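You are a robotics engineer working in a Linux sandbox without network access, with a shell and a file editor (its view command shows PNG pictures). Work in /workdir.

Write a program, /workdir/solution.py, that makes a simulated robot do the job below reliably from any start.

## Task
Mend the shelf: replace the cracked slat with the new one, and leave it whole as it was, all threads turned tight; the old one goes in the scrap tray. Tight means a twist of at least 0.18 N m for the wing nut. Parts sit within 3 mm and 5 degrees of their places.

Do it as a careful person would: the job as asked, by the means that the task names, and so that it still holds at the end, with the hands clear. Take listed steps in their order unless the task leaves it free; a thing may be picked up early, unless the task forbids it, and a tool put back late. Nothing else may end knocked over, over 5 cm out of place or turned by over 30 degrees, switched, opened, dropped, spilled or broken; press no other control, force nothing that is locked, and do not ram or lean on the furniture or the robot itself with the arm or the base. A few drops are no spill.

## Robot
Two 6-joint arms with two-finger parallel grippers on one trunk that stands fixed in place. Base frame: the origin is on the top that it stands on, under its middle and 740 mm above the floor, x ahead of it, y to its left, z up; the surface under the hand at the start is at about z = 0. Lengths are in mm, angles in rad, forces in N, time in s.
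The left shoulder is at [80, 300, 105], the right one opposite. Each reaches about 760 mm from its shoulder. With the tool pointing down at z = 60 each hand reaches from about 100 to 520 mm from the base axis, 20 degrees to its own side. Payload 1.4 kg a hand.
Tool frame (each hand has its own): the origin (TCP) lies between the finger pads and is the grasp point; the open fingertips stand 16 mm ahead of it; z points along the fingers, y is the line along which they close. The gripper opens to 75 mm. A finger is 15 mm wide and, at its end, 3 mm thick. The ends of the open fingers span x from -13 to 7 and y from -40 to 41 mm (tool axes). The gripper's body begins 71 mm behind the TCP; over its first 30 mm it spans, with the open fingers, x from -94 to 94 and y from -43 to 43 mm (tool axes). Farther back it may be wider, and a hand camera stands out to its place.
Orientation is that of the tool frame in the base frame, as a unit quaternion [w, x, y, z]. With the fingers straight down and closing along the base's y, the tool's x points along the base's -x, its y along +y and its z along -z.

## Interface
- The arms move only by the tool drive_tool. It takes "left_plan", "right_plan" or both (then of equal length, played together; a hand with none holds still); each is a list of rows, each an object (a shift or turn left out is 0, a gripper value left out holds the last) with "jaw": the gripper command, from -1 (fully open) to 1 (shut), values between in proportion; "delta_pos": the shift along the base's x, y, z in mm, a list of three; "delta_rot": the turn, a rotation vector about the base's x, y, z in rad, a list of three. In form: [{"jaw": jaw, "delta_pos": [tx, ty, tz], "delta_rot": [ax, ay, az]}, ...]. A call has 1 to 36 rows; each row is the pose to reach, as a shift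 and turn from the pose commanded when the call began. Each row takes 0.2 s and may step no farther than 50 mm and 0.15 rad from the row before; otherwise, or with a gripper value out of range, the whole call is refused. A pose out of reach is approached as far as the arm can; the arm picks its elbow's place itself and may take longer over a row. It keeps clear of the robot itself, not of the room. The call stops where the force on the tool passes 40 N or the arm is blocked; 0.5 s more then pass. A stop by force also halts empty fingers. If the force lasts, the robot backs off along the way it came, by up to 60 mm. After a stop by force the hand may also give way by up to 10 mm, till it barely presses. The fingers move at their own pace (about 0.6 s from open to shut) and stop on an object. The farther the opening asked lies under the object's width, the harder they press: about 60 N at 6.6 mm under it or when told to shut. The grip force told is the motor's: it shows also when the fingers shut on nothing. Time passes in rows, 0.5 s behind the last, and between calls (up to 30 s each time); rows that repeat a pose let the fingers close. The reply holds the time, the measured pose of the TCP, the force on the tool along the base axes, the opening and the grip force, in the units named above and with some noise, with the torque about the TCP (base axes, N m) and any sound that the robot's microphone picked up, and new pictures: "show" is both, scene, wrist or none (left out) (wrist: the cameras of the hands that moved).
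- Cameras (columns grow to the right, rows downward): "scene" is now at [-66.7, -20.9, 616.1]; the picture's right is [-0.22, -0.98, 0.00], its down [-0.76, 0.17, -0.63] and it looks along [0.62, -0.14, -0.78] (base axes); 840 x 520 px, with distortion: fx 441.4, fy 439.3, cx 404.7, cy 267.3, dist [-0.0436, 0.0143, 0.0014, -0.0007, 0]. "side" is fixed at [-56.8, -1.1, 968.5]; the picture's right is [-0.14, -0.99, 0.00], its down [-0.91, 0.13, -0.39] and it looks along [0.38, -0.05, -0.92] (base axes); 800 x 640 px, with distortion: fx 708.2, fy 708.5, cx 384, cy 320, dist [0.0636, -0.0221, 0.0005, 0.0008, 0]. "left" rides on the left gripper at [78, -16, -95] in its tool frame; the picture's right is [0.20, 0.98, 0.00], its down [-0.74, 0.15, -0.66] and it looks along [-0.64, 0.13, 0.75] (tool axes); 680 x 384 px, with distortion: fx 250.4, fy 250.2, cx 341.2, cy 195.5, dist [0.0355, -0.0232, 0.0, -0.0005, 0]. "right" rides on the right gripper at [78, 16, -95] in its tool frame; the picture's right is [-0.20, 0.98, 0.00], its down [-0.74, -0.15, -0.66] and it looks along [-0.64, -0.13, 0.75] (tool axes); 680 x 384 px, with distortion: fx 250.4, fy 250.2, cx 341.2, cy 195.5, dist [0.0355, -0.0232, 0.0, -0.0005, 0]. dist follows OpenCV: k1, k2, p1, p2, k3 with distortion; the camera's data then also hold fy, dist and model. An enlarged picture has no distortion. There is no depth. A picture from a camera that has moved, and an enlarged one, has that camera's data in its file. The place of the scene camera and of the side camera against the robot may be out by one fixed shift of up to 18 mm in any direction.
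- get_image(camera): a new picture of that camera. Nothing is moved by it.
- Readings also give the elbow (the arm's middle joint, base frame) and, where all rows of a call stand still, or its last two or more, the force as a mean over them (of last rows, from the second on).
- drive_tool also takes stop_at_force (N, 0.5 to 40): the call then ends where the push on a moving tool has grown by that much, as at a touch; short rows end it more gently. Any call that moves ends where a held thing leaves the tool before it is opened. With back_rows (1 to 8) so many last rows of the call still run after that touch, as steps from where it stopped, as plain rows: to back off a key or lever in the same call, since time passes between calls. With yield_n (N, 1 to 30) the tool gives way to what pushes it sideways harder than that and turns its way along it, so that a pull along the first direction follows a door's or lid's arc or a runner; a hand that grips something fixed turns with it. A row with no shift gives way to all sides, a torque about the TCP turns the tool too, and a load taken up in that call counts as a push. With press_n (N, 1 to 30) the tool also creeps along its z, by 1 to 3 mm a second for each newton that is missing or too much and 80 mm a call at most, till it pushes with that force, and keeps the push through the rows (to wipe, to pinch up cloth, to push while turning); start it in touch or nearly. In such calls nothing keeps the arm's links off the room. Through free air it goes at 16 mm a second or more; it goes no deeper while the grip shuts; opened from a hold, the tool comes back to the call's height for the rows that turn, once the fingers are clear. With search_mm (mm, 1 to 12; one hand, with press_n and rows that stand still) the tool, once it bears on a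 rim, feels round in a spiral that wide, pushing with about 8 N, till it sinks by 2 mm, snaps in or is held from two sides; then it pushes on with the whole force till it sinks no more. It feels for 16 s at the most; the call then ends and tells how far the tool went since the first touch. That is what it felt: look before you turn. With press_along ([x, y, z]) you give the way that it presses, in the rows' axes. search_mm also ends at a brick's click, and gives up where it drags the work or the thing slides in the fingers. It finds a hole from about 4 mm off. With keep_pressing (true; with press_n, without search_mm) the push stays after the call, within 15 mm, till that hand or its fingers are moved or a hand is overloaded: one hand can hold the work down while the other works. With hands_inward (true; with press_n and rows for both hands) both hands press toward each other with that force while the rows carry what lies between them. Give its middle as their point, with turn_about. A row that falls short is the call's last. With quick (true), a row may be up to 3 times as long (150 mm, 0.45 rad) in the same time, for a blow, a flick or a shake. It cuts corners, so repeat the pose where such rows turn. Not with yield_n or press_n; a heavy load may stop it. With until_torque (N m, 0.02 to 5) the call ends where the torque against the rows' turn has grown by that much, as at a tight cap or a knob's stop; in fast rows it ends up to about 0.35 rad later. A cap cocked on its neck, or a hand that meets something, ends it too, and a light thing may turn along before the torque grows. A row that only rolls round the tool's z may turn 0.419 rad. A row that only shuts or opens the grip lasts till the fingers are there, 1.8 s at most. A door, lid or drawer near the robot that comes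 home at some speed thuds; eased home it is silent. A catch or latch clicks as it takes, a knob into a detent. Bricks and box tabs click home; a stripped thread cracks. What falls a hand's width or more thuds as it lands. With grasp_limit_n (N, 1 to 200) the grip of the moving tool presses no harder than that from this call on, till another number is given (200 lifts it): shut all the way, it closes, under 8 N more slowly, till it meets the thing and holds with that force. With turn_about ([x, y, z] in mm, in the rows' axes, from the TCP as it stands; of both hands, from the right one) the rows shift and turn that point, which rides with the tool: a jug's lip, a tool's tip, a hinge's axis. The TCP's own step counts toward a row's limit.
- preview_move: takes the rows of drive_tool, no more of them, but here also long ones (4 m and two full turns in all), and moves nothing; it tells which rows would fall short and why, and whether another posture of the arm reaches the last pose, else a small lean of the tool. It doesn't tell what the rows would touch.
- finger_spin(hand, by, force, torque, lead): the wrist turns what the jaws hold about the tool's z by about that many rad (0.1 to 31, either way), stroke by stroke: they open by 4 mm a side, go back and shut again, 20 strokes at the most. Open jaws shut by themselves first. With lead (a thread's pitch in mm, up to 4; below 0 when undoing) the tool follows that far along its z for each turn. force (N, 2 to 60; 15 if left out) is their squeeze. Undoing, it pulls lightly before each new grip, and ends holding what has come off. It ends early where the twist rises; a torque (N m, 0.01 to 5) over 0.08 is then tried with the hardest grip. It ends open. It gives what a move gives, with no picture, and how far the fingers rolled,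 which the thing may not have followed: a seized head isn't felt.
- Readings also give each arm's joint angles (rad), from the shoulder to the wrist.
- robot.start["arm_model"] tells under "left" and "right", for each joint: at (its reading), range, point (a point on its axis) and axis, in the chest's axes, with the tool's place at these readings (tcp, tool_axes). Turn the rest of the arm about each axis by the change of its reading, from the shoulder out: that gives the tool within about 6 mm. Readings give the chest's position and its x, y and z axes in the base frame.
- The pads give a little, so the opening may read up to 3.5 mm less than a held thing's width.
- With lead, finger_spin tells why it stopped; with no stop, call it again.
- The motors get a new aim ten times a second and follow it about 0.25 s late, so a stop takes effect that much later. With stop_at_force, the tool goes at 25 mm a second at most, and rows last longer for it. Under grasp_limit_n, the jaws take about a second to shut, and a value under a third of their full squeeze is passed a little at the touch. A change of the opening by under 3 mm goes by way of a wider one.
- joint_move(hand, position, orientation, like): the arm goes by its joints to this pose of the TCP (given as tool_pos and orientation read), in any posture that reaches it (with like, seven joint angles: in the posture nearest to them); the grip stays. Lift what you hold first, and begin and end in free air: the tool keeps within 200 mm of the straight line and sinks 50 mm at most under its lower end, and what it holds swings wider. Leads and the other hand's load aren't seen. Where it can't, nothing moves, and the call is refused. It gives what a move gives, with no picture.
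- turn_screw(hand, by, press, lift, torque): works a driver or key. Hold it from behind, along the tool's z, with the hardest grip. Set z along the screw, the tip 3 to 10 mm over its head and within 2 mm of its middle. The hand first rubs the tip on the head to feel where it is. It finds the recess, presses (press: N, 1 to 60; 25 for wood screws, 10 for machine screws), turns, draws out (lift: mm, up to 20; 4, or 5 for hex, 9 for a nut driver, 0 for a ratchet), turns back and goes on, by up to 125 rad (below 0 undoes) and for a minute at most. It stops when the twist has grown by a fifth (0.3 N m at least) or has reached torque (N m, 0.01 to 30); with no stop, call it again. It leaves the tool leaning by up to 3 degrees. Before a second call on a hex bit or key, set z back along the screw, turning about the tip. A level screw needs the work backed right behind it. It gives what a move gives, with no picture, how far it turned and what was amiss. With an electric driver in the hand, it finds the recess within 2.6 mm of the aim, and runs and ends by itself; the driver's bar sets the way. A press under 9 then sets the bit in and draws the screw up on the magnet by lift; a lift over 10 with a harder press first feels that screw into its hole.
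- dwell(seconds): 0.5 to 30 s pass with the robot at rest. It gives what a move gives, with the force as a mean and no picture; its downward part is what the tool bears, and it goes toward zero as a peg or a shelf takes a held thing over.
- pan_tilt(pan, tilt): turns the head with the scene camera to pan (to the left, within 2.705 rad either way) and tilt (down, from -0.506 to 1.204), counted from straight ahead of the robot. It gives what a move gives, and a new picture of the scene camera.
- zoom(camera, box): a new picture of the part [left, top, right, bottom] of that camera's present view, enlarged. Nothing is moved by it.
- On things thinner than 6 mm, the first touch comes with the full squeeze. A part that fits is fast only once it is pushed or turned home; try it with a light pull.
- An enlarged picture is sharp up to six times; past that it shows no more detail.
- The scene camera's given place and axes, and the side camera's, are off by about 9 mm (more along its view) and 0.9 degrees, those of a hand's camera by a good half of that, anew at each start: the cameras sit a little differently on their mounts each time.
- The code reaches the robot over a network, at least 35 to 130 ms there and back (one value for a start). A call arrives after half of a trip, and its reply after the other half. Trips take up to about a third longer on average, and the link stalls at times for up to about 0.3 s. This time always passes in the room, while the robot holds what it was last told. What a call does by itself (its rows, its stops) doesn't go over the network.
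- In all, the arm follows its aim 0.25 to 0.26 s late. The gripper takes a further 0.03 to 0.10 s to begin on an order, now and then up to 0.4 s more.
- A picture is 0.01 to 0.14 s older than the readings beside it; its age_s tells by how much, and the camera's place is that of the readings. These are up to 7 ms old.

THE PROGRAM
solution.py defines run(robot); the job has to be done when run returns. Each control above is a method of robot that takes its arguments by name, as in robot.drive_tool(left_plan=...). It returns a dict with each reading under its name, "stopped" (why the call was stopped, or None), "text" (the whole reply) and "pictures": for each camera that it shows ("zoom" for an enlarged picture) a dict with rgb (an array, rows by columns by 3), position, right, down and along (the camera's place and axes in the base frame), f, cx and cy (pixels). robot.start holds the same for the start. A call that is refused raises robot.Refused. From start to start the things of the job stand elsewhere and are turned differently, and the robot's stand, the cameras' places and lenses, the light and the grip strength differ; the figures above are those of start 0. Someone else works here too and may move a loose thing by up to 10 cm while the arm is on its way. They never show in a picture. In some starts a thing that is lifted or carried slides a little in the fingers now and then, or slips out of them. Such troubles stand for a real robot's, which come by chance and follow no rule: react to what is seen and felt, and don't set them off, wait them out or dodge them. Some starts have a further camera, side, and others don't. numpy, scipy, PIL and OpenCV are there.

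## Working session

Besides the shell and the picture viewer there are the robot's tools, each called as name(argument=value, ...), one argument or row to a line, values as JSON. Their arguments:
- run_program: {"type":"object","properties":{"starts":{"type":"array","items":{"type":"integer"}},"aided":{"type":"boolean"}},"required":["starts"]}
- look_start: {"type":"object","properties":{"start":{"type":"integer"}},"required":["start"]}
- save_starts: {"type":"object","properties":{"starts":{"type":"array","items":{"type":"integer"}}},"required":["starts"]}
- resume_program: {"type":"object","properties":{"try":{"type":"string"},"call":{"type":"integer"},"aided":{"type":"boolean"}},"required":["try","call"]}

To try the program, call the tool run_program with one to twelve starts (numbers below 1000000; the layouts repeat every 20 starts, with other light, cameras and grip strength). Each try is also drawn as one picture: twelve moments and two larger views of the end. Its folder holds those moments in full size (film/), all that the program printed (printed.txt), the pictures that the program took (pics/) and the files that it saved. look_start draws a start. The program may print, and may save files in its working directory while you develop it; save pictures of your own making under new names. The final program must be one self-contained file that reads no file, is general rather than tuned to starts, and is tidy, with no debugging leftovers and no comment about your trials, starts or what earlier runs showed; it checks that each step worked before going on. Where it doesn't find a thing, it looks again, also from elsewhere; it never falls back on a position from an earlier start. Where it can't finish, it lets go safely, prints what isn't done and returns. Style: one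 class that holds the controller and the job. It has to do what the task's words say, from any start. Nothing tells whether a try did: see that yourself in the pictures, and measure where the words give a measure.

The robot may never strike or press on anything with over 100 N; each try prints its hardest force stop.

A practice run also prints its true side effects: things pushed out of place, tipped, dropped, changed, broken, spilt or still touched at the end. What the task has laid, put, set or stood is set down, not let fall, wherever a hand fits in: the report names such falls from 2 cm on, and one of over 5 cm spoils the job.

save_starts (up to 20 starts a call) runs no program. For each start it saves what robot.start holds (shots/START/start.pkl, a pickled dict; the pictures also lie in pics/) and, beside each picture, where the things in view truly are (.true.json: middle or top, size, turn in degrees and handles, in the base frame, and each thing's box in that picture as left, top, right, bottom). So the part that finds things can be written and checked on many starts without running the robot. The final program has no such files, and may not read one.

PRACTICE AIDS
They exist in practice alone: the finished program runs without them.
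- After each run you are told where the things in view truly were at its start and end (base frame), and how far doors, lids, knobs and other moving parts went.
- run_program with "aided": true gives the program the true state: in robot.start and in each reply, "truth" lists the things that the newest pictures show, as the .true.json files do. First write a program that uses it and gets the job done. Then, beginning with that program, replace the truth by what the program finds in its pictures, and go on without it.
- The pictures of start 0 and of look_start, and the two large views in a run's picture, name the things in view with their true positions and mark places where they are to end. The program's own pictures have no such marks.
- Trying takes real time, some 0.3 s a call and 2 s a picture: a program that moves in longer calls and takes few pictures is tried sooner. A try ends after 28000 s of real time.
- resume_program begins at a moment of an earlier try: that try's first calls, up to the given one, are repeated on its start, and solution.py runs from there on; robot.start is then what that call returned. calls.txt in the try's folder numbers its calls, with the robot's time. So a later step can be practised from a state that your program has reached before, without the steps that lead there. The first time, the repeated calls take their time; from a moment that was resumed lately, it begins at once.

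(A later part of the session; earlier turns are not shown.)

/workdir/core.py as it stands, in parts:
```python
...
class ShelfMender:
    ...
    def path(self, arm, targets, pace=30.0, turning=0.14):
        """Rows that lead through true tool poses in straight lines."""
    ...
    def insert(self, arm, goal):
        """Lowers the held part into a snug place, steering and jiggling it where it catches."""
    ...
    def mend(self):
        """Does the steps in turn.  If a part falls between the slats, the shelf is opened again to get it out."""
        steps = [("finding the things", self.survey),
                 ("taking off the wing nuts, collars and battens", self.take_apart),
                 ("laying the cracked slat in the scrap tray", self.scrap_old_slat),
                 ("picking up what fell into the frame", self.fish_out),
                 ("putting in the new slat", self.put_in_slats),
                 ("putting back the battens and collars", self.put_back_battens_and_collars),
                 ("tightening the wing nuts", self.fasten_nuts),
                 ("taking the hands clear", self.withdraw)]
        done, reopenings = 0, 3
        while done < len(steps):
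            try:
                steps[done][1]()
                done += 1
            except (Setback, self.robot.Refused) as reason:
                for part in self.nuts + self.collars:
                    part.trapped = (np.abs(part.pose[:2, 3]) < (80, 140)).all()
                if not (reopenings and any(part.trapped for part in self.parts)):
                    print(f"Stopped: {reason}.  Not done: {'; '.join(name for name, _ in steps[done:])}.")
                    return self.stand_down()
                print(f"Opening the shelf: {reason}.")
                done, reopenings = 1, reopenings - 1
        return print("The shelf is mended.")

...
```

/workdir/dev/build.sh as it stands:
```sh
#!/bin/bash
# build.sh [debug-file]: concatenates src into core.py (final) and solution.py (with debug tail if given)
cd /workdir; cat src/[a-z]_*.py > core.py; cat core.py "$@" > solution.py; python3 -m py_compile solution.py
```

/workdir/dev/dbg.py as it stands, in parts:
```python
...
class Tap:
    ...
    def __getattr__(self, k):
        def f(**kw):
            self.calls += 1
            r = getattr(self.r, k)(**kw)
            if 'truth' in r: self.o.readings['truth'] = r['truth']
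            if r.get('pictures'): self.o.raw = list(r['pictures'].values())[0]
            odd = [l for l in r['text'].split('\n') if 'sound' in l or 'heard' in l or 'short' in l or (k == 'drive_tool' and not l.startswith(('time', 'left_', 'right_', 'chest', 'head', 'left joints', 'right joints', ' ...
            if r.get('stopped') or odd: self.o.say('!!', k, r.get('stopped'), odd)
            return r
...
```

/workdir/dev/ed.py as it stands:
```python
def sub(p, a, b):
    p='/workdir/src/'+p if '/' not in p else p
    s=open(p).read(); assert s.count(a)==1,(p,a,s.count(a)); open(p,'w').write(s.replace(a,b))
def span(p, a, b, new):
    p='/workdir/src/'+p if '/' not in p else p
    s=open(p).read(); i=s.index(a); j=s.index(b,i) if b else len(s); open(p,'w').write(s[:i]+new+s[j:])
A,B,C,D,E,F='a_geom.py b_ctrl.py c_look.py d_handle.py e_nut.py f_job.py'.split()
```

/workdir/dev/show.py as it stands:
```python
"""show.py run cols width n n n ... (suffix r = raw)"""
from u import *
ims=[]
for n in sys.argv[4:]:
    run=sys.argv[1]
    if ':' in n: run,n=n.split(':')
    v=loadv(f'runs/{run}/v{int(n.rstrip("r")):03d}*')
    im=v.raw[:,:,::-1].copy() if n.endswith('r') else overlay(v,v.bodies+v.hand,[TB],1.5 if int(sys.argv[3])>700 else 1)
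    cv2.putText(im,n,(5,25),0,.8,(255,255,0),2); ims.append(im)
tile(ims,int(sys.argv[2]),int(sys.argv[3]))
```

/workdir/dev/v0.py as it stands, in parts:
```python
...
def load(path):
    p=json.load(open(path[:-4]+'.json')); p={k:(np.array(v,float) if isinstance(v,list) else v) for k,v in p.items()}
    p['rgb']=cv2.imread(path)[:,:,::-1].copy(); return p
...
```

```bash
cd /workdir && sed -i "s/'stopped', 'truth')))\]/'stopped', 'truth', 'stops so far')))]/" dev/dbg.py && dev/L 017_start100 396 478 | grep -v -E 'look v|on_table|< reach' | cut -c1-165
```

```text
396 1063s     choose v119 batten True 0.95/171 0.95/171 guess [-127.1 287.1 0.0 y90.0 t0.0] [-129.3 283.6 0.4 y87.5 t0.0] true [-129.  284.    0.] y87 t0
398 1067s     choose v120 batten True 0.99/226 0.99/226 guess [-129.3 287.6 0.0 y90.0 t0.0] [-129.9 284.4 0.9 y87.4 t0.1] true [-129.  284.    0.] y87 t0
398 1067s   > pick batten
400 1076s     fit v121 batten True 0.82/140 [-129.9 285.1 1.2 y86.9 t0.2] true [-129.  284.    0.] y87 t0
402 1082s    < ease None [ 0.6 -0.8  0.6 -0.1 -0.3 -0.1] gap 42.9 F [-0.5 -0.4  1.7] Tz -0.01
403 1082s     fit v122 batten True 0.91/161 [-130.5 285.4 1.7 y87.1 t0.3] true [-129.  284.    0.] y87 t0
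404 1084s    < grasp None [-130.5 285.4 1.7 y87.1 t0.3] true [-129.  282.    0.] y87 t1 gap 27.3 F [-0.6  1.   0. ] Tz 0.02
405 1087s     < ease None [-2.2  1.6 -2.4  0.4  0.4 -0.2][-132.8 286.4 13.3 y86.8 t0.8] true [-132.  284.   10.] y87 t1 gap 27.3 F [-1.5  1.4 -0.7] Tz -0.02
406 1087s    < lifts True [-133.3 286.6 13.0 y86.7 t0.8] true [-132.  284.   10.] y87 t1 gap 27.3 F [-1.5  1.4 -0.7] Tz -0.02
406 1087s   > place left
408 1090s      fit v124 batten True 0.73/93 0.72/91 0.71/97 [-126.0 274.3 81.6 y89.7 t16.7] true [-127.  273.   32.] y90 t18
408 1090s    < hoist None [-126.0 274.3 81.6 y89.7 t16.7] true [-127.  273.   32.] y90 t18 gap 27.3 F [-0.1 -2.3 -3. ] Tz 0.20
408 1090s   !! SETBACK in place the batten has turned in the fingers (gap 27.3)
408 1090s   > empty_hand
409 1094s     < ease None [ 0.1 -0.8 -2.1 -0.1  0.1  0.3][-126.0 273.5 91.5 y90.1 t16.6] true [-128.  273.   43.] y90 t18 gap 27.3 F [-0.3 -0.5 -2.3] Tz 0.09
410 1094s    < lifts True [-126.8 274.3 91.0 y90.0 t16.4] true [-128.  273.   43.] y90 t18 gap 27.3 F [-0.3 -0.5 -2.3] Tz 0.09
410 1094s    > place left
412 1096s       fit v126 batten True 0.82/106 0.75/97 0.75/93 [-128.8 275.7 122.4 y90.2 t15.4] true [-129.  274.   75.] y90 t17
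412 1096s     < hoist None [-128.8 275.7 122.4 y90.2 t15.4] true [-129.  274.   75.] y90 t17 gap 27.3 F [-2.2  2.4 -4.3] Tz -0.04
414 1101s       fit v127 batten True 0.83/106 [-112.0 274.1 80.9 y89.7 t1.0] true [-111.  273.   72.] y90 t2
414 1101s     < carry None [-112.0 274.1 80.9 y89.7 t1.0] true [-111.  273.   72.] y90 t2 gap 27.3 F [ 2.4 -0.5  0.9] Tz -0.06
416 1107s     < ease None [-2.2 -0.2  2.3 -0.1  0.5 -0.2][-117.3 274.7 3.6 y89.8 t0.5] true [-116.  273.    0.] y90 t0 gap 27.3 F [0.8 1.  0.3] Tz -0.02
417 1110s     < ease None [-2.1 -0.1  7.9 -0.1  0.4 -0. ][-117.2 274.8 2.2 y90.0 t0.4] true [-117.  273.    0.] y90 t0 gap 27.3 F [-0.1 -0.4  6.5] Tz -0.03
421 1115s      fit v128 batten True 0.95/192 [-118.4 274.9 3.1 y89.6 t0.8] true [-117.  273.    0.] y90 t0
421 1115s   > search batten
424 1125s     choose v129 batten True 0.69/138 0.69/138 0.69/138 guess [-117.2 274.8 0.0 y89.6 t0.0] [-115.6 272.4 0.1 y90.2 t0.0] true [-117.  273.    0.] y90 t0
424 1125s   > pick batten
426 1135s     fit v130 batten True 0.89/153 [-117.3 275.1 0.6 y89.5 t0.1] true [-117.  273.    0.] y90 t0
428 1142s    < ease None [ 1.1 -1.4  1.  -0.1 -0.2  0.1] gap 42.6 F [ 2.4 -2.2 -0.3] Tz 0.03
429 1142s     fit v131 batten True 0.63/126 0.88/156 [-117.6 276.3 0.9 y89.5 t0.2] true [-117.  273.    0.] y90 t0
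431 1147s    < grasp None [-117.6 276.3 0.9 y89.5 t0.2] true [-117.  273.    0.] y90 t0 gap 27.5 F [-0.3  0.2 -1.1] Tz 0.01
432 1151s     < ease None [-0.5  0.9 -1.9  0.1  0.3  0.1][-118.2 277.6 12.9 y89.6 t0.5] true [-118.  275.   11.] y90 t0 gap 27.5 F [ 0.5 -0.3 -0.3] Tz 0.01
433 1151s    < lifts True [-118.0 277.5 12.6 y89.6 t0.6] true [-118.  275.   11.] y90 t0 gap 27.5 F [ 0.5 -0.3 -0.3] Tz 0.01
433 1151s   > place left
435 1154s      fit v133 batten True 0.77/113 0.76/115 0.75/110 [-117.0 276.2 81.7 y90.4 t9.2] true [-117.  274.   54.] y91 t10
435 1154s    < hoist None [-117.0 276.2 81.7 y90.4 t9.2] true [-117.  274.   54.] y91 t10 gap 27.5 F [-2.2  0.8 -3.3] Tz 0.02
435 1154s   !! SETBACK in place the batten has turned in the fingers (gap 27.5)
435 1154s   > empty_hand
436 1157s     < ease None [-1.   0.9 -2.3  0.3  0.3  0.2][-118.1 277.2 91.4 y90.5 t8.8] true [-119.  276.   64.] y91 t9 gap 27.5 F [ 0.5  0.  -1.9] Tz -0.03
437 1157s    < lifts True [-117.8 277.7 91.4 y90.6 t8.8] true [-119.  276.   64.] y91 t9 gap 27.5 F [ 0.5  0.  -1.9] Tz -0.03
437 1157s    > place left
439 1158s       fit v135 batten True 0.94/129 [-119.2 278.4 102.3 y90.6 t8.4] true [-120.  276.   77.] y91 t9
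439 1158s     < hoist None [-119.2 278.4 102.3 y90.6 t8.4] true [-120.  276.   77.] y91 t9 gap 27.5 F [-1.4  1.1 -4.7] Tz 0.03
441 1162s       fit v136 batten True 0.84/120 [-113.1 274.7 81.6 y90.2 t0.2] true [-113.  273.   78.] y90 t1
441 1162s     < carry None [-113.1 274.7 81.6 y90.2 t0.2] true [-113.  273.   78.] y90 t1 gap 27.5 F [ 0.4 -0.9 -0.6] Tz -0.03
443 1169s     < ease None [ 0.1 -0.5  1.7 -0.2  0.  -0. ][-114.9 274.4 2.8 y90.0 t0.2] true [-114.  272.    0.] y90 t0 gap 27.5 F [ 2.5 -0.7  1.8] Tz 0.01
444 1171s     < ease None [-1.2  0.1  7.3 -0.2  0.3 -0. ][-116.4 275.0 1.5 y90.0 t0.4] true [-115.  273.    0.] y90 t0 gap 27.5 F [-0.2 -0.8  7. ] Tz -0.02
448 1176s      fit v137 batten True 0.85/166 [-116.9 274.4 2.4 y89.8 t0.8] true [-115.  273.    0.] y90 t0
448 1176s   > search batten
451 1185s     choose v138 batten True 0.72/139 0.72/139 0.72/139 guess [-116.4 275.0 0.0 y89.8 t0.0] [-114.5 271.6 0.0 y90.6 t0.1] true [-115.  273.    0.] y90 t0
451 1185s   > pick batten
453 1196s     fit v139 batten True 0.91/155 [-115.6 274.5 0.5 y89.6 t0.1] true [-115.  273.    0.] y90 t0
455 1202s    < ease None [-0.3  0.1  0.1  0.1  0.2 -0.2] gap 42.5 F [ 0.   0.9 -0.3] Tz -0.01
456 1202s     fit v140 batten True 0.93/170 [-116.5 274.8 1.1 y89.7 t0.3] true [-115.  273.    0.] y90 t0
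457 1204s    < grasp None [-116.5 274.8 1.1 y89.7 t0.3] true [-115.  272.    0.] y90 t0 gap 27.3 F [ 0.1  0.8 -0.2] Tz -0.01
458 1207s     < ease None [-1.5  0.7 -1.5  0.2  0.5  0. ][-118.1 275.7 13.6 y89.5 t0.8] true [-117.  273.   11.] y90 t0 gap 27.3 F [-0.7 -0.7 -2.1] Tz 0.02
459 1207s    < lifts True [-118.1 275.4 13.7 y89.5 t0.8] true [-117.  273.   11.] y90 t0 gap 27.3 F [-0.7 -0.7 -2.1] Tz 0.02
459 1207s   > place left
461 1210s      fit v142 batten True 0.74/120 0.72/118 0.71/117 [-119.6 276.1 78.9 y90.0 t4.8] true [-120.  274.   62.] y90 t5
461 1210s    < hoist None [-119.6 276.1 78.9 y90.0 t4.8] true [-120.  274.   62.] y90 t5 gap 27.3 F [-0.2  1.5 -2.5] Tz 0.06
463 1218s      fit v143 batten True 0.80/83 [-95.2 -1.0 77.4 y0.1 t2.5] true [-94.  -2.  71.] y0 t2
463 1218s    < carry None [-95.2 -1.0 77.4 y0.1 t2.5] true [-94.  -2.  71.] y0 t2 gap 27.3 F [-0.3  0.  -1.1] Tz 0.02
465 1221s     fit v144 batten True 0.81/86 [-93.2 -0.6 75.2 y0.0 t0.4] true [-92.  -1.  74.] y0 t0
467 1226s    < ease None [ 0.4 -0.1 -1.6  0.2 -0.   0. ][-93.6 0.0 56.7 y0.0 t0.2] true [-93.  -1.  55.] y0 t0 gap 27.3 F [-0.4  1.2 -1.3] Tz 0.01
468 1229s    < ease None [-1.   0.2 -4.3  0.6  0.3  0. ][-95.1 0.5 43.4 y0.0 t0.6] true [-94.  -1.  41.] y0 t1 gap 27.3 F [-1.2  2.1 -1.8] Tz 0.00
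469 1232s    < ease None [-0.5 -0.4 -1.8  0.   0.1 -0.2][-94.5 -0.4 32.6 y-0.2 t0.1] true [-93.  -2.  32.] y0 t0 gap 27.3 F [ 2.1 -5.6  1.3] Tz -0.07
472 1237s     fit v145 batten True 0.87/142 [-94.5 -1.1 33.2 y-0.0 t0.2] true [-93.  -2.  32.] y0 t0
472 1237s == checkpoint 17
472 1237s  > seat collar
472 1237s   > pick collar
476 1250s     fit v147 collar True 1.00/70 [-239.4 -376.4 -1.7 y-0.6 t0.4] true [-240. -377.    0.] y-1 t0
478 1256s    < ease None [-0.2  0.5  0.6  0.2  0.2 -0.2] gap 38.5 F [0.1 0.  1.2] Tz 0.00
```

```bash
cd /workdir && python3 - <<'E'
import pickle,numpy as np
np.set_printoptions(suppress=True,precision=2,linewidth=200)
for n in (122,123,124,126,131,133,140,142):
    d=pickle.load(open(f'runs/017_start100/v{n:03d}.pkl','rb')); T,g=d['hands'][1]
    b=[t for t in d['truth'] if 'batten' in t['name'] and t['centre'][1]-d['F0'][1]>200][0]
    print(n,T[:3,3],T[:3,2],T[:3,0],np.array(b['centre'])-d['F0'],b['tilt'],b['foot_top_z'])
print(d['base'][:3,3])
E
python3 dev/show.py 017_start100 2 600 122r 124r 131r 133r
```

```text
122 [-131.41  284.28   21.7 ] [ 0.18 -0.01 -0.98] [-0.98  0.05 -0.18] [-129.  284.    7.] 0 [0.0, 14.0]
123 [-134.09  286.55   32.91] [ 0.17 -0.   -0.99] [-0.98  0.06 -0.17] [-132.  284.   18.] 1 [10.0, 27.0]
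124 [-129.76  275.77  101.33] [ 0.18 -0.05 -0.98] [-0.98  0.02 -0.18] [-127.  273.   86.] 18 [32.0, 139.0]
126 [-131.87  277.1   141.92] [ 0.17 -0.05 -0.98] [-0.99  0.02 -0.17] [-129.  274.  127.] 17 [75.0, 178.0]
131 [-119.47  274.61   21.82] [ 0.17 -0.01 -0.98] [-0.98  0.01 -0.17] [-117.  273.    7.] 0 [0.0, 14.0]
133 [-119.27  276.49  100.7 ] [ 0.16  0.   -0.99] [-0.99 -0.   -0.16] [-117.  274.   86.] 10 [54.0, 119.0]
140 [-118.53  274.59   20.24] [ 0.17 -0.   -0.99] [-0.99  0.01 -0.17] [-115.  273.    7.] 0 [0.0, 14.0]
142 [-121.48  276.22   98.86] [ 0.15  0.01 -0.99] [-0.99  0.   -0.15] [-120.  274.   84.] 5 [62.0, 105.0]
[-332.07  122.97    0.  ]
```

View /workdir/dev/t.png

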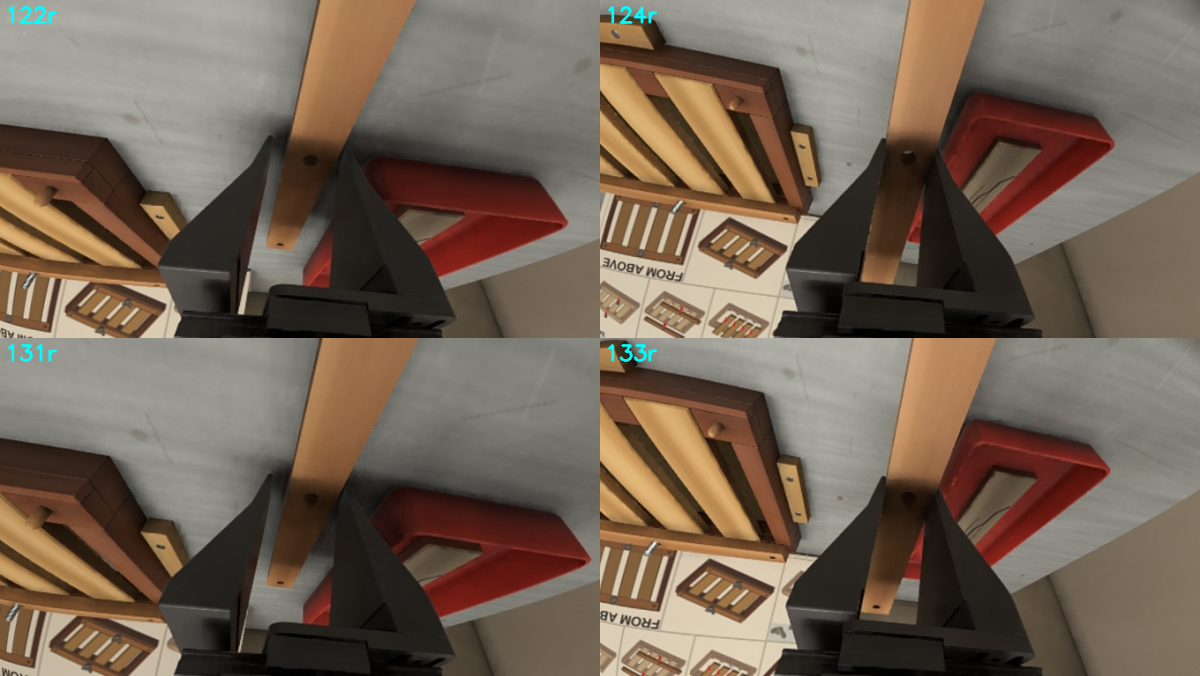

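```bash
cd /workdir && python3 - <<'E'
import sys; sys.path.insert(0,'dev')
from ed import *
sub(F,'''            except (Setback, self.robot.Refused) as reason:
                for part''','''            except (Setback, self.robot.Refused, ValueError) as reason:
                for part''')
E
cp -r src dev/src_v017; dev/build.sh dev/dbg.py
```

```text
(no output)
```

run_program(
  starts=[110,112,113,114,116,117,118,119,124,128,133,136],
  aided=true,
)

```text
start 110: the program ran to its end; ended at 1959 s after 758 calls; force stops 0; side effects: none; picture: runs/018_start110/film.png
truly, at the start (base frame, mm): slat middle [278.0, 52.0, 26.0], turned -90.0 degrees; slat middle [278.0, -14.0, 26.0], turned -90.0 degrees; slat middle [411.0, -307.0, 6.0], turned 93.0 degrees; slat middle [278.0, -146.0, 26.0], turned -90.0 degrees; holding batten middle [184.0, -47.0, 39.0], turned -90.0 degrees; spacer collar middle [184.0, -47.0, 50.0], turned -90.0 degrees; holding batten middle [372.0, -47.0, 39.0], turned -90.0 degrees; spacer collar middle [372.0, -47.0, 50.0], turned -90.0 degrees; wing nut middle [184.0, -47.0, 64.0], turned -90.0 degrees; wing nut middle [372.0, -47.0, 64.0], turned -90.0 degrees; cracked slat middle [278.0, -80.0, 26.0], turned -90.0 degrees; scrap top [283.0, 333.0, 4.0], turned -90.0 degrees; scrap tray middle [283.0, 333.0, 18.0], turned -90.0 degrees; shelf frame middle [278.0, -47.0, 32.0], turned -90.0 degrees; leaflet middle [534.0, -16.0, 133.0], turned -87.0 degrees
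truly, at the end (base frame, mm): slat middle [278.0, 52.0, 26.0], turned -90.0 degrees; slat middle [278.0, -14.0, 26.0], turned -90.0 degrees; slat middle [278.0, -80.0, 26.0], turned 90.0 degrees; slat middle [277.0, -146.0, 26.0], turned -90.0 degrees; holding batten middle [183.0, -46.0, 39.0], turned -90.0 degrees; spacer collar middle [183.0, -46.0, 50.0], turned -90.0 degrees; holding batten middle [372.0, -46.0, 39.0], turned -90.0 degrees; spacer collar middle [371.0, -46.0, 50.0], turned -89.0 degrees; wing nut middle [183.0, -47.0, 64.0], turned -175.0 degrees; wing nut middle [371.0, -47.0, 64.0], turned -53.0 degrees; cracked slat middle [276.0, 332.0, 10.0], turned -90.0 degrees; scrap top [283.0, 333.0, 4.0], turned -90.0 degrees; scrap tray middle [283.0, 333.0, 18.0], turned -90.0 degrees; shelf frame middle [277.0, -47.0, 32.0], turned -90.0 degrees; leaflet middle [534.0, -16.0, 133.0], turned -87.0 degrees
The shelf is mended.

start 112: the program ran to its end; ended at 2272 s after 895 calls; force stops 0; side effects: none; picture: runs/018_start112/film.png
truly, at the start (base frame, mm): slat middle [378.0, 52.0, 26.0], turned -90.0 degrees; slat middle [378.0, -14.0, 26.0], turned -90.0 degrees; slat middle [229.0, -392.0, 6.0], turned -172.0 degrees; slat middle [378.0, -146.0, 26.0], turned -90.0 degrees; holding batten middle [284.0, -47.0, 39.0], turned -90.0 degrees; spacer collar middle [284.0, -47.0, 50.0], turned -90.0 degrees; holding batten middle [472.0, -47.0, 39.0], turned -90.0 degrees; spacer collar middle [472.0, -47.0, 50.0], turned -90.0 degrees; wing nut middle [284.0, -47.0, 64.0], turned -90.0 degrees; wing nut middle [472.0, -47.0, 64.0], turned -90.0 degrees; cracked slat middle [378.0, -80.0, 26.0], turned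 -90.0 degrees; scrap top [383.0, 333.0, 4.0], turned -90.0 degrees; scrap tray middle [383.0, 333.0, 18.0], turned -90.0 degrees; shelf frame middle [378.0, -47.0, 32.0], turned -90.0 degrees; leaflet middle [634.0, -15.0, 133.0], turned -94.0 degrees
truly, at the end (base frame, mm): slat middle [378.0, 52.0, 26.0], turned -90.0 degrees; slat middle [378.0, -14.0, 26.0], turned -90.0 degrees; slat middle [377.0, -80.0, 26.0], turned -90.0 degrees; slat middle [377.0, -146.0, 26.0], turned -90.0 degrees; holding batten middle [284.0, -47.0, 39.0], turned -90.0 degrees; spacer collar middle [284.0, -47.0, 50.0], turned -87.0 degrees; holding batten middle [471.0, -47.0, 39.0], turned -90.0 degrees; spacer collar middle [471.0, -47.0, 50.0], turned -90.0 degrees; wing nut middle [283.0, -47.0, 64.0], turned -126.0 degrees; wing nut middle [471.0, -47.0, 64.0], turned -158.0 degrees; cracked slat middle [377.0, 341.0, 10.0], turned -90.0 degrees; scrap top [383.0, 333.0, 4.0], turned -90.0 degrees; scrap tray middle [383.0, 333.0, 18.0], turned -90.0 degrees; shelf frame middle [377.0, -47.0, 32.0], turned -90.0 degrees
The shelf is mended.

start 113: the program ran to its end; ended at 2303 s after 906 calls; force stops 1, the hardest at 40 N; side effects: none; picture: runs/018_start113/film.png
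truly, at the start (base frame, mm): slat middle [378.0, 52.0, 26.0], turned -90.0 degrees; slat middle [378.0, -14.0, 26.0], turned -90.0 degrees; slat middle [260.0, -314.0, 6.0], turned 104.0 degrees; slat middle [378.0, -146.0, 26.0], turned -90.0 degrees; holding batten middle [284.0, -47.0, 39.0], turned -90.0 degrees; spacer collar middle [284.0, -47.0, 50.0], turned -90.0 degrees; holding batten middle [472.0, -47.0, 39.0], turned -90.0 degrees; spacer collar middle [472.0, -47.0, 50.0], turned -90.0 degrees; wing nut middle [284.0, -47.0, 64.0], turned -90.0 degrees; wing nut middle [472.0, -47.0, 64.0], turned -90.0 degrees; cracked slat middle [378.0, -80.0, 26.0], turned -90.0 degrees; scrap top [383.0, 333.0, 4.0], turned -90.0 degrees; scrap tray middle [383.0, 333.0, 18.0], turned -90.0 degrees; shelf frame middle [378.0, -47.0, 32.0], turned -90.0 degrees; leaflet middle [629.0, -65.0, 133.0], turned -90.0 degrees
truly, at the end (base frame, mm): slat middle [377.0, 52.0, 26.0], turned -90.0 degrees; slat middle [377.0, -14.0, 26.0], turned -90.0 degrees; slat middle [377.0, -80.0, 26.0], turned 90.0 degrees; slat middle [377.0, -146.0, 26.0], turned -90.0 degrees; holding batten middle [283.0, -48.0, 39.0], turned -90.0 degrees; spacer collar middle [284.0, -48.0, 50.0], turned -91.0 degrees; holding batten middle [471.0, -47.0, 39.0], turned -90.0 degrees; spacer collar middle [471.0, -47.0, 50.0], turned -90.0 degrees; wing nut middle [283.0, -47.0, 64.0], turned -124.0 degrees; wing nut middle [471.0, -47.0, 64.0], turned -30.0 degrees; cracked slat middle [380.0, 332.0, 10.0], turned -90.0 degrees; scrap top [383.0, 333.0, 4.0], turned -90.0 degrees; scrap tray middle [383.0, 333.0, 18.0], turned -90.0 degrees; shelf frame middle [377.0, -47.0, 32.0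], turned -90.0 degrees
Looking again: the batten does not go in.
Starting again: the wing nut is not where it was.
The shelf is mended.

start 114: the program ran to its end; ended at 2188 s after 910 calls; force stops 0; side effects: none; picture: runs/018_start114/film.png
truly, at the start (base frame, mm): slat middle [378.0, 52.0, 26.0], turned -90.0 degrees; slat middle [378.0, -14.0, 26.0], turned -90.0 degrees; slat middle [464.0, -393.0, 6.0], turned 47.0 degrees; slat middle [378.0, -146.0, 26.0], turned -90.0 degrees; holding batten middle [284.0, -47.0, 39.0], turned -90.0 degrees; spacer collar middle [284.0, -47.0, 50.0], turned -90.0 degrees; holding batten middle [472.0, -47.0, 39.0], turned -90.0 degrees; spacer collar middle [472.0, -47.0, 50.0], turned -90.0 degrees; wing nut middle [284.0, -47.0, 64.0], turned -90.0 degrees; wing nut middle [472.0, -47.0, 64.0], turned -90.0 degrees; cracked slat middle [378.0, -80.0, 26.0], turned -90.0 degrees; scrap top [383.0, 333.0, 4.0], turned -90.0 degrees; scrap tray middle [383.0, 333.0, 18.0], turned -90.0 degrees; shelf frame middle [378.0, -47.0, 32.0], turned -90.0 degrees; leaflet middle [622.0, -18.0, 133.0], turned -92.0 degrees
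truly, at the end (base frame, mm): slat middle [378.0, 52.0, 26.0], turned -90.0 degrees; slat middle [378.0, -14.0, 26.0], turned -90.0 degrees; slat middle [378.0, -79.0, 26.0], turned 90.0 degrees; slat middle [377.0, -146.0, 26.0], turned -90.0 degrees; holding batten middle [284.0, -45.0, 39.0], turned -90.0 degrees; spacer collar middle [284.0, -46.0, 50.0], turned -86.0 degrees; holding batten middle [471.0, -46.0, 39.0], turned -90.0 degrees; spacer collar middle [472.0, -47.0, 50.0], turned -90.0 degrees; wing nut middle [283.0, -46.0, 64.0], turned -124.0 degrees; wing nut middle [471.0, -47.0, 64.0], turned -25.0 degrees; cracked slat middle [388.0, 334.0, 10.0], turned -90.0 degrees; scrap top [383.0, 333.0, 4.0], turned -90.0 degrees; scrap tray middle [383.0, 333.0, 18.0], turned -90.0 degrees; shelf frame middle [377.0, -46.0, 32.0], turned -90.0 degrees; leaflet middle [622.0, -18.0, 133.0], turned -92.0 degrees
The shelf is mended.

start 116: the program ran to its end; ended at 2312 s after 912 calls; force stops 0; side effects: none; picture: runs/018_start116/film.png
truly, at the start (base frame, mm): slat middle [378.0, 52.0, 26.0], turned -90.0 degrees; slat middle [378.0, -14.0, 26.0], turned -90.0 degrees; slat middle [424.0, -301.0, 6.0], turned 94.0 degrees; slat middle [378.0, -146.0, 26.0], turned -90.0 degrees; holding batten middle [284.0, -47.0, 39.0], turned -90.0 degrees; spacer collar middle [284.0, -47.0, 50.0], turned -90.0 degrees; holding batten middle [472.0, -47.0, 39.0], turned -90.0 degrees; spacer collar middle [472.0, -47.0, 50.0], turned -90.0 degrees; wing nut middle [284.0, -47.0, 64.0], turned -90.0 degrees; wing nut middle [472.0, -47.0, 64.0], turned -90.0 degrees; cracked slat middle [378.0, -80.0, 26.0], turned -90.0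 degrees; scrap top [383.0, 333.0, 4.0], turned -90.0 degrees; scrap tray middle [383.0, 333.0, 18.0], turned -90.0 degrees; shelf frame middle [378.0, -47.0, 32.0], turned -90.0 degrees; leaflet middle [631.0, 32.0, 133.0], turned -86.0 degrees
truly, at the end (base frame, mm): slat middle [378.0, 52.0, 26.0], turned -90.0 degrees; slat middle [378.0, -14.0, 26.0], turned -90.0 degrees; slat middle [378.0, -79.0, 26.0], turned 90.0 degrees; slat middle [377.0, -146.0, 26.0], turned -90.0 degrees; holding batten middle [284.0, -46.0, 39.0], turned -90.0 degrees; spacer collar middle [284.0, -47.0, 50.0], turned -90.0 degrees; holding batten middle [472.0, -46.0, 39.0], turned -90.0 degrees; spacer collar middle [471.0, -46.0, 50.0], turned -93.0 degrees; wing nut middle [284.0, -46.0, 64.0], turned -132.0 degrees; wing nut middle [472.0, -47.0, 64.0], turned -28.0 degrees; cracked slat middle [380.0, 331.0, 10.0], turned -90.0 degrees; scrap top [383.0, 333.0, 4.0], turned -90.0 degrees; scrap tray middle [383.0, 333.0, 18.0], turned -90.0 degrees; shelf frame middle [378.0, -47.0, 32.0], turned -90.0 degrees; leaflet middle [631.0, 32.0, 133.0], turned -86.0 degrees
Looking again: the cracked slat slipped out of the fingers.
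Looking again: the cracked slat cannot reach its place in this grip.
The shelf is mended.

start 117: the program ran to its end; ended at 2107 s after 870 calls; force stops 0; side effects: none; picture: runs/018_start117/film.png
truly, at the start (base frame, mm): slat middle [378.0, 52.0, 26.0], turned -90.0 degrees; slat middle [378.0, -14.0, 26.0], turned -90.0 degrees; slat middle [374.0, -403.0, 6.0], turned 141.0 degrees; slat middle [378.0, -146.0, 26.0], turned -90.0 degrees; holding batten middle [284.0, -47.0, 39.0], turned -90.0 degrees; spacer collar middle [284.0, -47.0, 50.0], turned -90.0 degrees; holding batten middle [472.0, -47.0, 39.0], turned -90.0 degrees; spacer collar middle [472.0, -47.0, 50.0], turned -90.0 degrees; wing nut middle [284.0, -47.0, 64.0], turned -90.0 degrees; wing nut middle [472.0, -47.0, 64.0], turned -90.0 degrees; cracked slat middle [378.0, -80.0, 26.0], turned -90.0 degrees; scrap top [383.0, 333.0, 4.0], turned -90.0 degrees; scrap tray middle [383.0, 333.0, 18.0], turned -90.0 degrees; shelf frame middle [378.0, -47.0, 32.0], turned -90.0 degrees; leaflet middle [636.0, -80.0, 133.0], turned -94.0 degrees
truly, at the end (base frame, mm): slat middle [378.0, 53.0, 26.0], turned -90.0 degrees; slat middle [378.0, -13.0, 26.0], turned -90.0 degrees; slat middle [377.0, -79.0, 26.0], turned 90.0 degrees; slat middle [377.0, -145.0, 26.0], turned -90.0 degrees; holding batten middle [284.0, -47.0, 39.0], turned -90.0 degrees; spacer collar middle [284.0, -46.0, 50.0], turned -97.0 degrees; holding batten middle [471.0, -46.0, 39.0], turned -90.0 degrees; spacer collar middle [471.0, -46.0, 50.0], turned -66.0 degrees; wing nut middle [283.0, -46.0, 64.0], turned -24.0 degrees; wing nut middle [471.0, -47.0, 64.0], turned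 -155.0 degrees; cracked slat middle [379.0, 338.0, 10.0], turned -90.0 degrees; scrap top [383.0, 333.0, 4.0], turned -90.0 degrees; scrap tray middle [383.0, 333.0, 18.0], turned -90.0 degrees; shelf frame middle [377.0, -46.0, 32.0], turned -90.0 degrees
The shelf is mended.

start 118: the program ran to its end; ended at 2225 s after 938 calls; force stops 0; side effects: none; picture: runs/018_start118/film.png
truly, at the start (base frame, mm): slat middle [378.0, 102.0, 26.0], turned -90.0 degrees; slat middle [378.0, 36.0, 26.0], turned -90.0 degrees; slat middle [259.0, -246.0, 6.0], turned 58.0 degrees; slat middle [378.0, -96.0, 26.0], turned -90.0 degrees; holding batten middle [284.0, 3.0, 39.0], turned -90.0 degrees; spacer collar middle [284.0, 3.0, 50.0], turned -90.0 degrees; holding batten middle [472.0, 3.0, 39.0], turned -90.0 degrees; spacer collar middle [472.0, 3.0, 50.0], turned -90.0 degrees; wing nut middle [284.0, 3.0, 64.0], turned -90.0 degrees; wing nut middle [472.0, 3.0, 64.0], turned -90.0 degrees; cracked slat middle [378.0, -30.0, 26.0], turned -90.0 degrees; scrap top [383.0, 383.0, 4.0], turned -90.0 degrees; scrap tray middle [383.0, 383.0, 18.0], turned -90.0 degrees; leaflet middle [626.0, -84.0, 133.0], turned -88.0 degrees; shelf frame middle [378.0, 3.0, 32.0], turned -90.0 degrees
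truly, at the end (base frame, mm): slat middle [378.0, 102.0, 26.0], turned -90.0 degrees; slat middle [378.0, 36.0, 26.0], turned -90.0 degrees; slat middle [378.0, -29.0, 26.0], turned 90.0 degrees; slat middle [378.0, -95.0, 26.0], turned -90.0 degrees; holding batten middle [283.0, 4.0, 39.0], turned -90.0 degrees; spacer collar middle [284.0, 4.0, 50.0], turned -87.0 degrees; holding batten middle [472.0, 3.0, 39.0], turned -90.0 degrees; spacer collar middle [472.0, 4.0, 50.0], turned -93.0 degrees; wing nut middle [283.0, 4.0, 64.0], turned 101.0 degrees; wing nut middle [471.0, 4.0, 64.0], turned -85.0 degrees; cracked slat middle [381.0, 383.0, 10.0], turned -90.0 degrees; scrap top [383.0, 383.0, 4.0], turned -90.0 degrees; scrap tray middle [383.0, 383.0, 18.0], turned -90.0 degrees; shelf frame middle [377.0, 4.0, 32.0], turned -90.0 degrees; leaflet middle [626.0, -84.0, 133.0], turned -88.0 degrees
Looking again: the fingers missed the wing nut.
The shelf is mended.

start 119: the program ran to its end; ended at 2013 s after 809 calls; force stops 0; side effects: none; picture: runs/018_start119/film.png
truly, at the start (base frame, mm): slat middle [378.0, 2.0, 26.0], turned -90.0 degrees; slat middle [378.0, -64.0, 26.0], turned -90.0 degrees; slat middle [465.0, -400.0, 6.0], turned 90.0 degrees; slat middle [378.0, -196.0, 26.0], turned -90.0 degrees; holding batten middle [284.0, -97.0, 39.0], turned -90.0 degrees; spacer collar middle [284.0, -97.0, 50.0], turned -90.0 degrees; holding batten middle [472.0, -97.0, 39.0], turned -90.0 degrees; spacer collar middle [472.0, -97.0, 50.0], turned -90.0 degrees; wing nut middle [284.0, -97.0, 64.0], turned -90.0 degrees; wing nut middle [472.0, -97.0, 64.0], turned -90.0 degrees; cracked slat middle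 [378.0, -130.0, 26.0], turned -90.0 degrees; scrap top [383.0, 283.0, 4.0], turned -90.0 degrees; scrap tray middle [383.0, 283.0, 18.0], turned -90.0 degrees; shelf frame middle [378.0, -97.0, 32.0], turned -90.0 degrees; leaflet middle [643.0, -77.0, 133.0], turned -92.0 degrees
truly, at the end (base frame, mm): slat middle [377.0, 2.0, 26.0], turned -90.0 degrees; slat middle [377.0, -63.0, 26.0], turned -90.0 degrees; slat middle [377.0, -129.0, 26.0], turned 90.0 degrees; slat middle [377.0, -196.0, 26.0], turned -90.0 degrees; holding batten middle [283.0, -96.0, 39.0], turned -90.0 degrees; spacer collar middle [283.0, -97.0, 50.0], turned -91.0 degrees; holding batten middle [471.0, -96.0, 39.0], turned -90.0 degrees; spacer collar middle [471.0, -96.0, 50.0], turned -90.0 degrees; wing nut middle [283.0, -96.0, 64.0], turned 3.0 degrees; wing nut middle [471.0, -96.0, 64.0], turned -156.0 degrees; cracked slat middle [385.0, 289.0, 10.0], turned -90.0 degrees; scrap top [385.0, 284.0, 4.0], turned -90.0 degrees; scrap tray middle [385.0, 284.0, 18.0], turned -90.0 degrees; shelf frame middle [377.0, -96.0, 32.0], turned -90.0 degrees
The shelf is mended.

start 124: the program ran to its end; ended at 1834 s after 680 calls; force stops 0; side effects: none; picture: runs/018_start124/film.png
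truly, at the start (base frame, mm): slat middle [378.0, 252.0, 26.0], turned -90.0 degrees; slat middle [378.0, 186.0, 26.0], turned -90.0 degrees; slat middle [182.0, -104.0, 6.0], turned -126.0 degrees; slat middle [378.0, 54.0, 26.0], turned -90.0 degrees; holding batten middle [284.0, 153.0, 39.0], turned -90.0 degrees; spacer collar middle [284.0, 153.0, 50.0], turned -90.0 degrees; holding batten middle [472.0, 153.0, 39.0], turned -90.0 degrees; spacer collar middle [472.0, 153.0, 50.0], turned -90.0 degrees; wing nut middle [284.0, 153.0, 64.0], turned -90.0 degrees; wing nut middle [472.0, 153.0, 64.0], turned -90.0 degrees; cracked slat middle [378.0, 120.0, 26.0], turned -90.0 degrees; scrap top [383.0, 533.0, 4.0], turned -90.0 degrees; shelf frame middle [378.0, 153.0, 32.0], turned -90.0 degrees; leaflet middle [624.0, 176.0, 133.0], turned -84.0 degrees; scrap tray middle [383.0, 533.0, 18.0], turned -90.0 degrees
truly, at the end (base frame, mm): slat middle [379.0, 252.0, 26.0], turned -90.0 degrees; slat middle [378.0, 186.0, 26.0], turned -90.0 degrees; slat middle [377.0, 121.0, 26.0], turned -90.0 degrees; slat middle [377.0, 54.0, 26.0], turned -90.0 degrees; holding batten middle [284.0, 153.0, 39.0], turned -90.0 degrees; spacer collar middle [284.0, 155.0, 50.0], turned -90.0 degrees; holding batten middle [473.0, 154.0, 39.0], turned -90.0 degrees; spacer collar middle [472.0, 153.0, 50.0], turned -91.0 degrees; wing nut middle [284.0, 154.0, 64.0], turned 143.0 degrees; wing nut middle [472.0, 153.0, 64.0], turned 156.0 degrees; cracked slat middle [375.0, 532.0, 10.0], turned -90.0 degrees; scrap top [383.0, 533.0, 4.0], turned -90.0 degrees; scrap tray middle [383.0, 533.0, 18.0], turned -90.0 degrees
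The shelf is mended.

start 128: the program ran to its end; ended at 2251 s after 889 calls; force stops 0; side effects: none; picture: runs/018_start128/film.png
truly, at the start (base frame, mm): slat middle [378.0, 152.0, 26.0], turned -90.0 degrees; slat middle [378.0, 86.0, 26.0], turned -90.0 degrees; slat middle [183.0, -189.0, 6.0], turned -82.0 degrees; slat middle [378.0, -46.0, 26.0], turned -90.0 degrees; holding batten middle [284.0, 53.0, 39.0], turned -90.0 degrees; spacer collar middle [284.0, 53.0, 50.0], turned -90.0 degrees; holding batten middle [472.0, 53.0, 39.0], turned -90.0 degrees; spacer collar middle [472.0, 53.0, 50.0], turned -90.0 degrees; wing nut middle [284.0, 53.0, 64.0], turned -90.0 degrees; wing nut middle [472.0, 53.0, 64.0], turned -90.0 degrees; cracked slat middle [378.0, 20.0, 26.0], turned -90.0 degrees; scrap top [383.0, 433.0, 4.0], turned -90.0 degrees; scrap tray middle [383.0, 433.0, 18.0], turned -90.0 degrees; shelf frame middle [378.0, 53.0, 32.0], turned -90.0 degrees; leaflet middle [635.0, -50.0, 133.0], turned -88.0 degrees
truly, at the end (base frame, mm): slat middle [379.0, 153.0, 26.0], turned -90.0 degrees; slat middle [378.0, 87.0, 26.0], turned -90.0 degrees; slat middle [378.0, 21.0, 26.0], turned -90.0 degrees; slat middle [378.0, -45.0, 26.0], turned -90.0 degrees; holding batten middle [285.0, 54.0, 39.0], turned -90.0 degrees; spacer collar middle [286.0, 53.0, 50.0], turned -86.0 degrees; holding batten middle [472.0, 54.0, 39.0], turned -90.0 degrees; spacer collar middle [473.0, 54.0, 50.0], turned -91.0 degrees; wing nut middle [285.0, 54.0, 64.0], turned -178.0 degrees; wing nut middle [473.0, 53.0, 64.0], turned -72.0 degrees; cracked slat middle [375.0, 437.0, 10.0], turned -90.0 degrees; scrap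 top [383.0, 433.0, 4.0], turned -90.0 degrees; scrap tray middle [383.0, 433.0, 18.0], turned -90.0 degrees; shelf frame middle [379.0, 54.0, 32.0], turned -90.0 degrees; leaflet middle [635.0, -50.0, 133.0], turned -88.0 degrees
Looking again: the batten does not go down.
Looking again: the slat slipped out of the fingers.
Looking again: the slat has turned in the fingers.
The shelf is mended.

start 133: the program ran to its end; ended at 2095 s after 854 calls; force stops 1, the hardest at 40 N; side effects: none; picture: runs/018_start133/film.png
truly, at the start (base frame, mm): slat middle [378.0, 52.0, 26.0], turned -90.0 degrees; slat middle [378.0, -14.0, 26.0], turned -90.0 degrees; slat middle [260.0, -314.0, 6.0], turned 104.0 degrees; slat middle [378.0, -146.0, 26.0], turned -90.0 degrees; holding batten middle [284.0, -47.0, 39.0], turned -90.0 degrees; spacer collar middle [284.0, -47.0, 50.0], turned -90.0 degrees; holding batten middle [472.0, -47.0, 39.0], turned -90.0 degrees; spacer collar middle [472.0, -47.0, 50.0], turned -90.0 degrees; wing nut middle [284.0, -47.0, 64.0], turned -90.0 degrees; wing nut middle [472.0, -47.0, 64.0], turned -90.0 degrees; cracked slat middle [378.0, -80.0, 26.0], turned -90.0 degrees; scrap top [383.0, 333.0, 4.0], turned -90.0 degrees; scrap tray middle [383.0, 333.0, 18.0], turned -90.0 degrees; shelf frame middle [378.0, -47.0, 32.0], turned -90.0 degrees; leaflet middle [629.0, -65.0, 133.0], turned -90.0 degrees
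truly, at the end (base frame, mm): slat middle [378.0, 52.0, 26.0], turned -90.0 degrees; slat middle [378.0, -13.0, 26.0], turned -90.0 degrees; slat middle [377.0, -79.0, 26.0], turned 90.0 degrees; slat middle [377.0, -145.0, 26.0], turned -90.0 degrees; holding batten middle [284.0, -46.0, 39.0], turned -90.0 degrees; spacer collar middle [283.0, -47.0, 50.0], turned -91.0 degrees; holding batten middle [472.0, -46.0, 39.0], turned -90.0 degrees; spacer collar middle [472.0, -46.0, 50.0], turned -91.0 degrees; wing nut middle [283.0, -46.0, 64.0], turned -114.0 degrees; wing nut middle [471.0, -47.0, 64.0], turned -11.0 degrees; cracked slat middle [373.0, 333.0, 10.0], turned -90.0 degrees; scrap top [383.0, 333.0, 4.0], turned -90.0 degrees; scrap tray middle [383.0, 333.0, 18.0], turned -90.0 degrees; shelf frame middle [377.0, -46.0, 32.0], turned -90.0 degrees
The shelf is mended.

start 136: the program ran to its end; ended at 2118 s after 864 calls; force stops 0; side effects: none; picture: runs/018_start136/film.png
truly, at the start (base frame, mm): slat middle [378.0, 52.0, 26.0], turned -90.0 degrees; slat middle [378.0, -14.0, 26.0], turned -90.0 degrees; slat middle [424.0, -301.0, 6.0], turned 94.0 degrees; slat middle [378.0, -146.0, 26.0], turned -90.0 degrees; holding batten middle [284.0, -47.0, 39.0], turned -90.0 degrees; spacer collar middle [284.0, -47.0, 50.0], turned -90.0 degrees; holding batten middle [472.0, -47.0, 39.0], turned -90.0 degrees; spacer collar middle [472.0, -47.0, 50.0], turned -90.0 degrees; wing nut middle [284.0, -47.0, 64.0], turned -90.0 degrees; wing nut middle [472.0, -47.0, 64.0], turned -90.0 degrees; cracked slat middle [378.0, -80.0, 26.0], turned -90.0 degrees; scrap top [383.0, 333.0, 4.0], turned -90.0 degrees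; scrap tray middle [383.0, 333.0, 18.0], turned -90.0 degrees; shelf frame middle [378.0, -47.0, 32.0], turned -90.0 degrees; leaflet middle [631.0, 32.0, 133.0], turned -86.0 degrees
truly, at the end (base frame, mm): slat middle [379.0, 53.0, 26.0], turned -90.0 degrees; slat middle [379.0, -13.0, 26.0], turned -90.0 degrees; slat middle [378.0, -79.0, 26.0], turned 90.0 degrees; slat middle [378.0, -145.0, 26.0], turned -90.0 degrees; holding batten middle [285.0, -46.0, 39.0], turned -91.0 degrees; spacer collar middle [285.0, -46.0, 50.0], turned -91.0 degrees; holding batten middle [473.0, -47.0, 39.0], turned -91.0 degrees; spacer collar middle [472.0, -47.0, 50.0], turned -90.0 degrees; wing nut middle [284.0, -46.0, 64.0], turned 7.0 degrees; wing nut middle [472.0, -48.0, 64.0], turned -46.0 degrees; cracked slat middle [380.0, 336.0, 10.0], turned -90.0 degrees; scrap top [383.0, 333.0, 4.0], turned -90.0 degrees; scrap tray middle [383.0, 333.0, 18.0], turned -90.0 degrees; shelf frame middle [378.0, -47.0, 32.0], turned -90.0 degrees; leaflet middle [631.0, 32.0, 133.0], turned -86.0 degrees
The shelf is mended.
```

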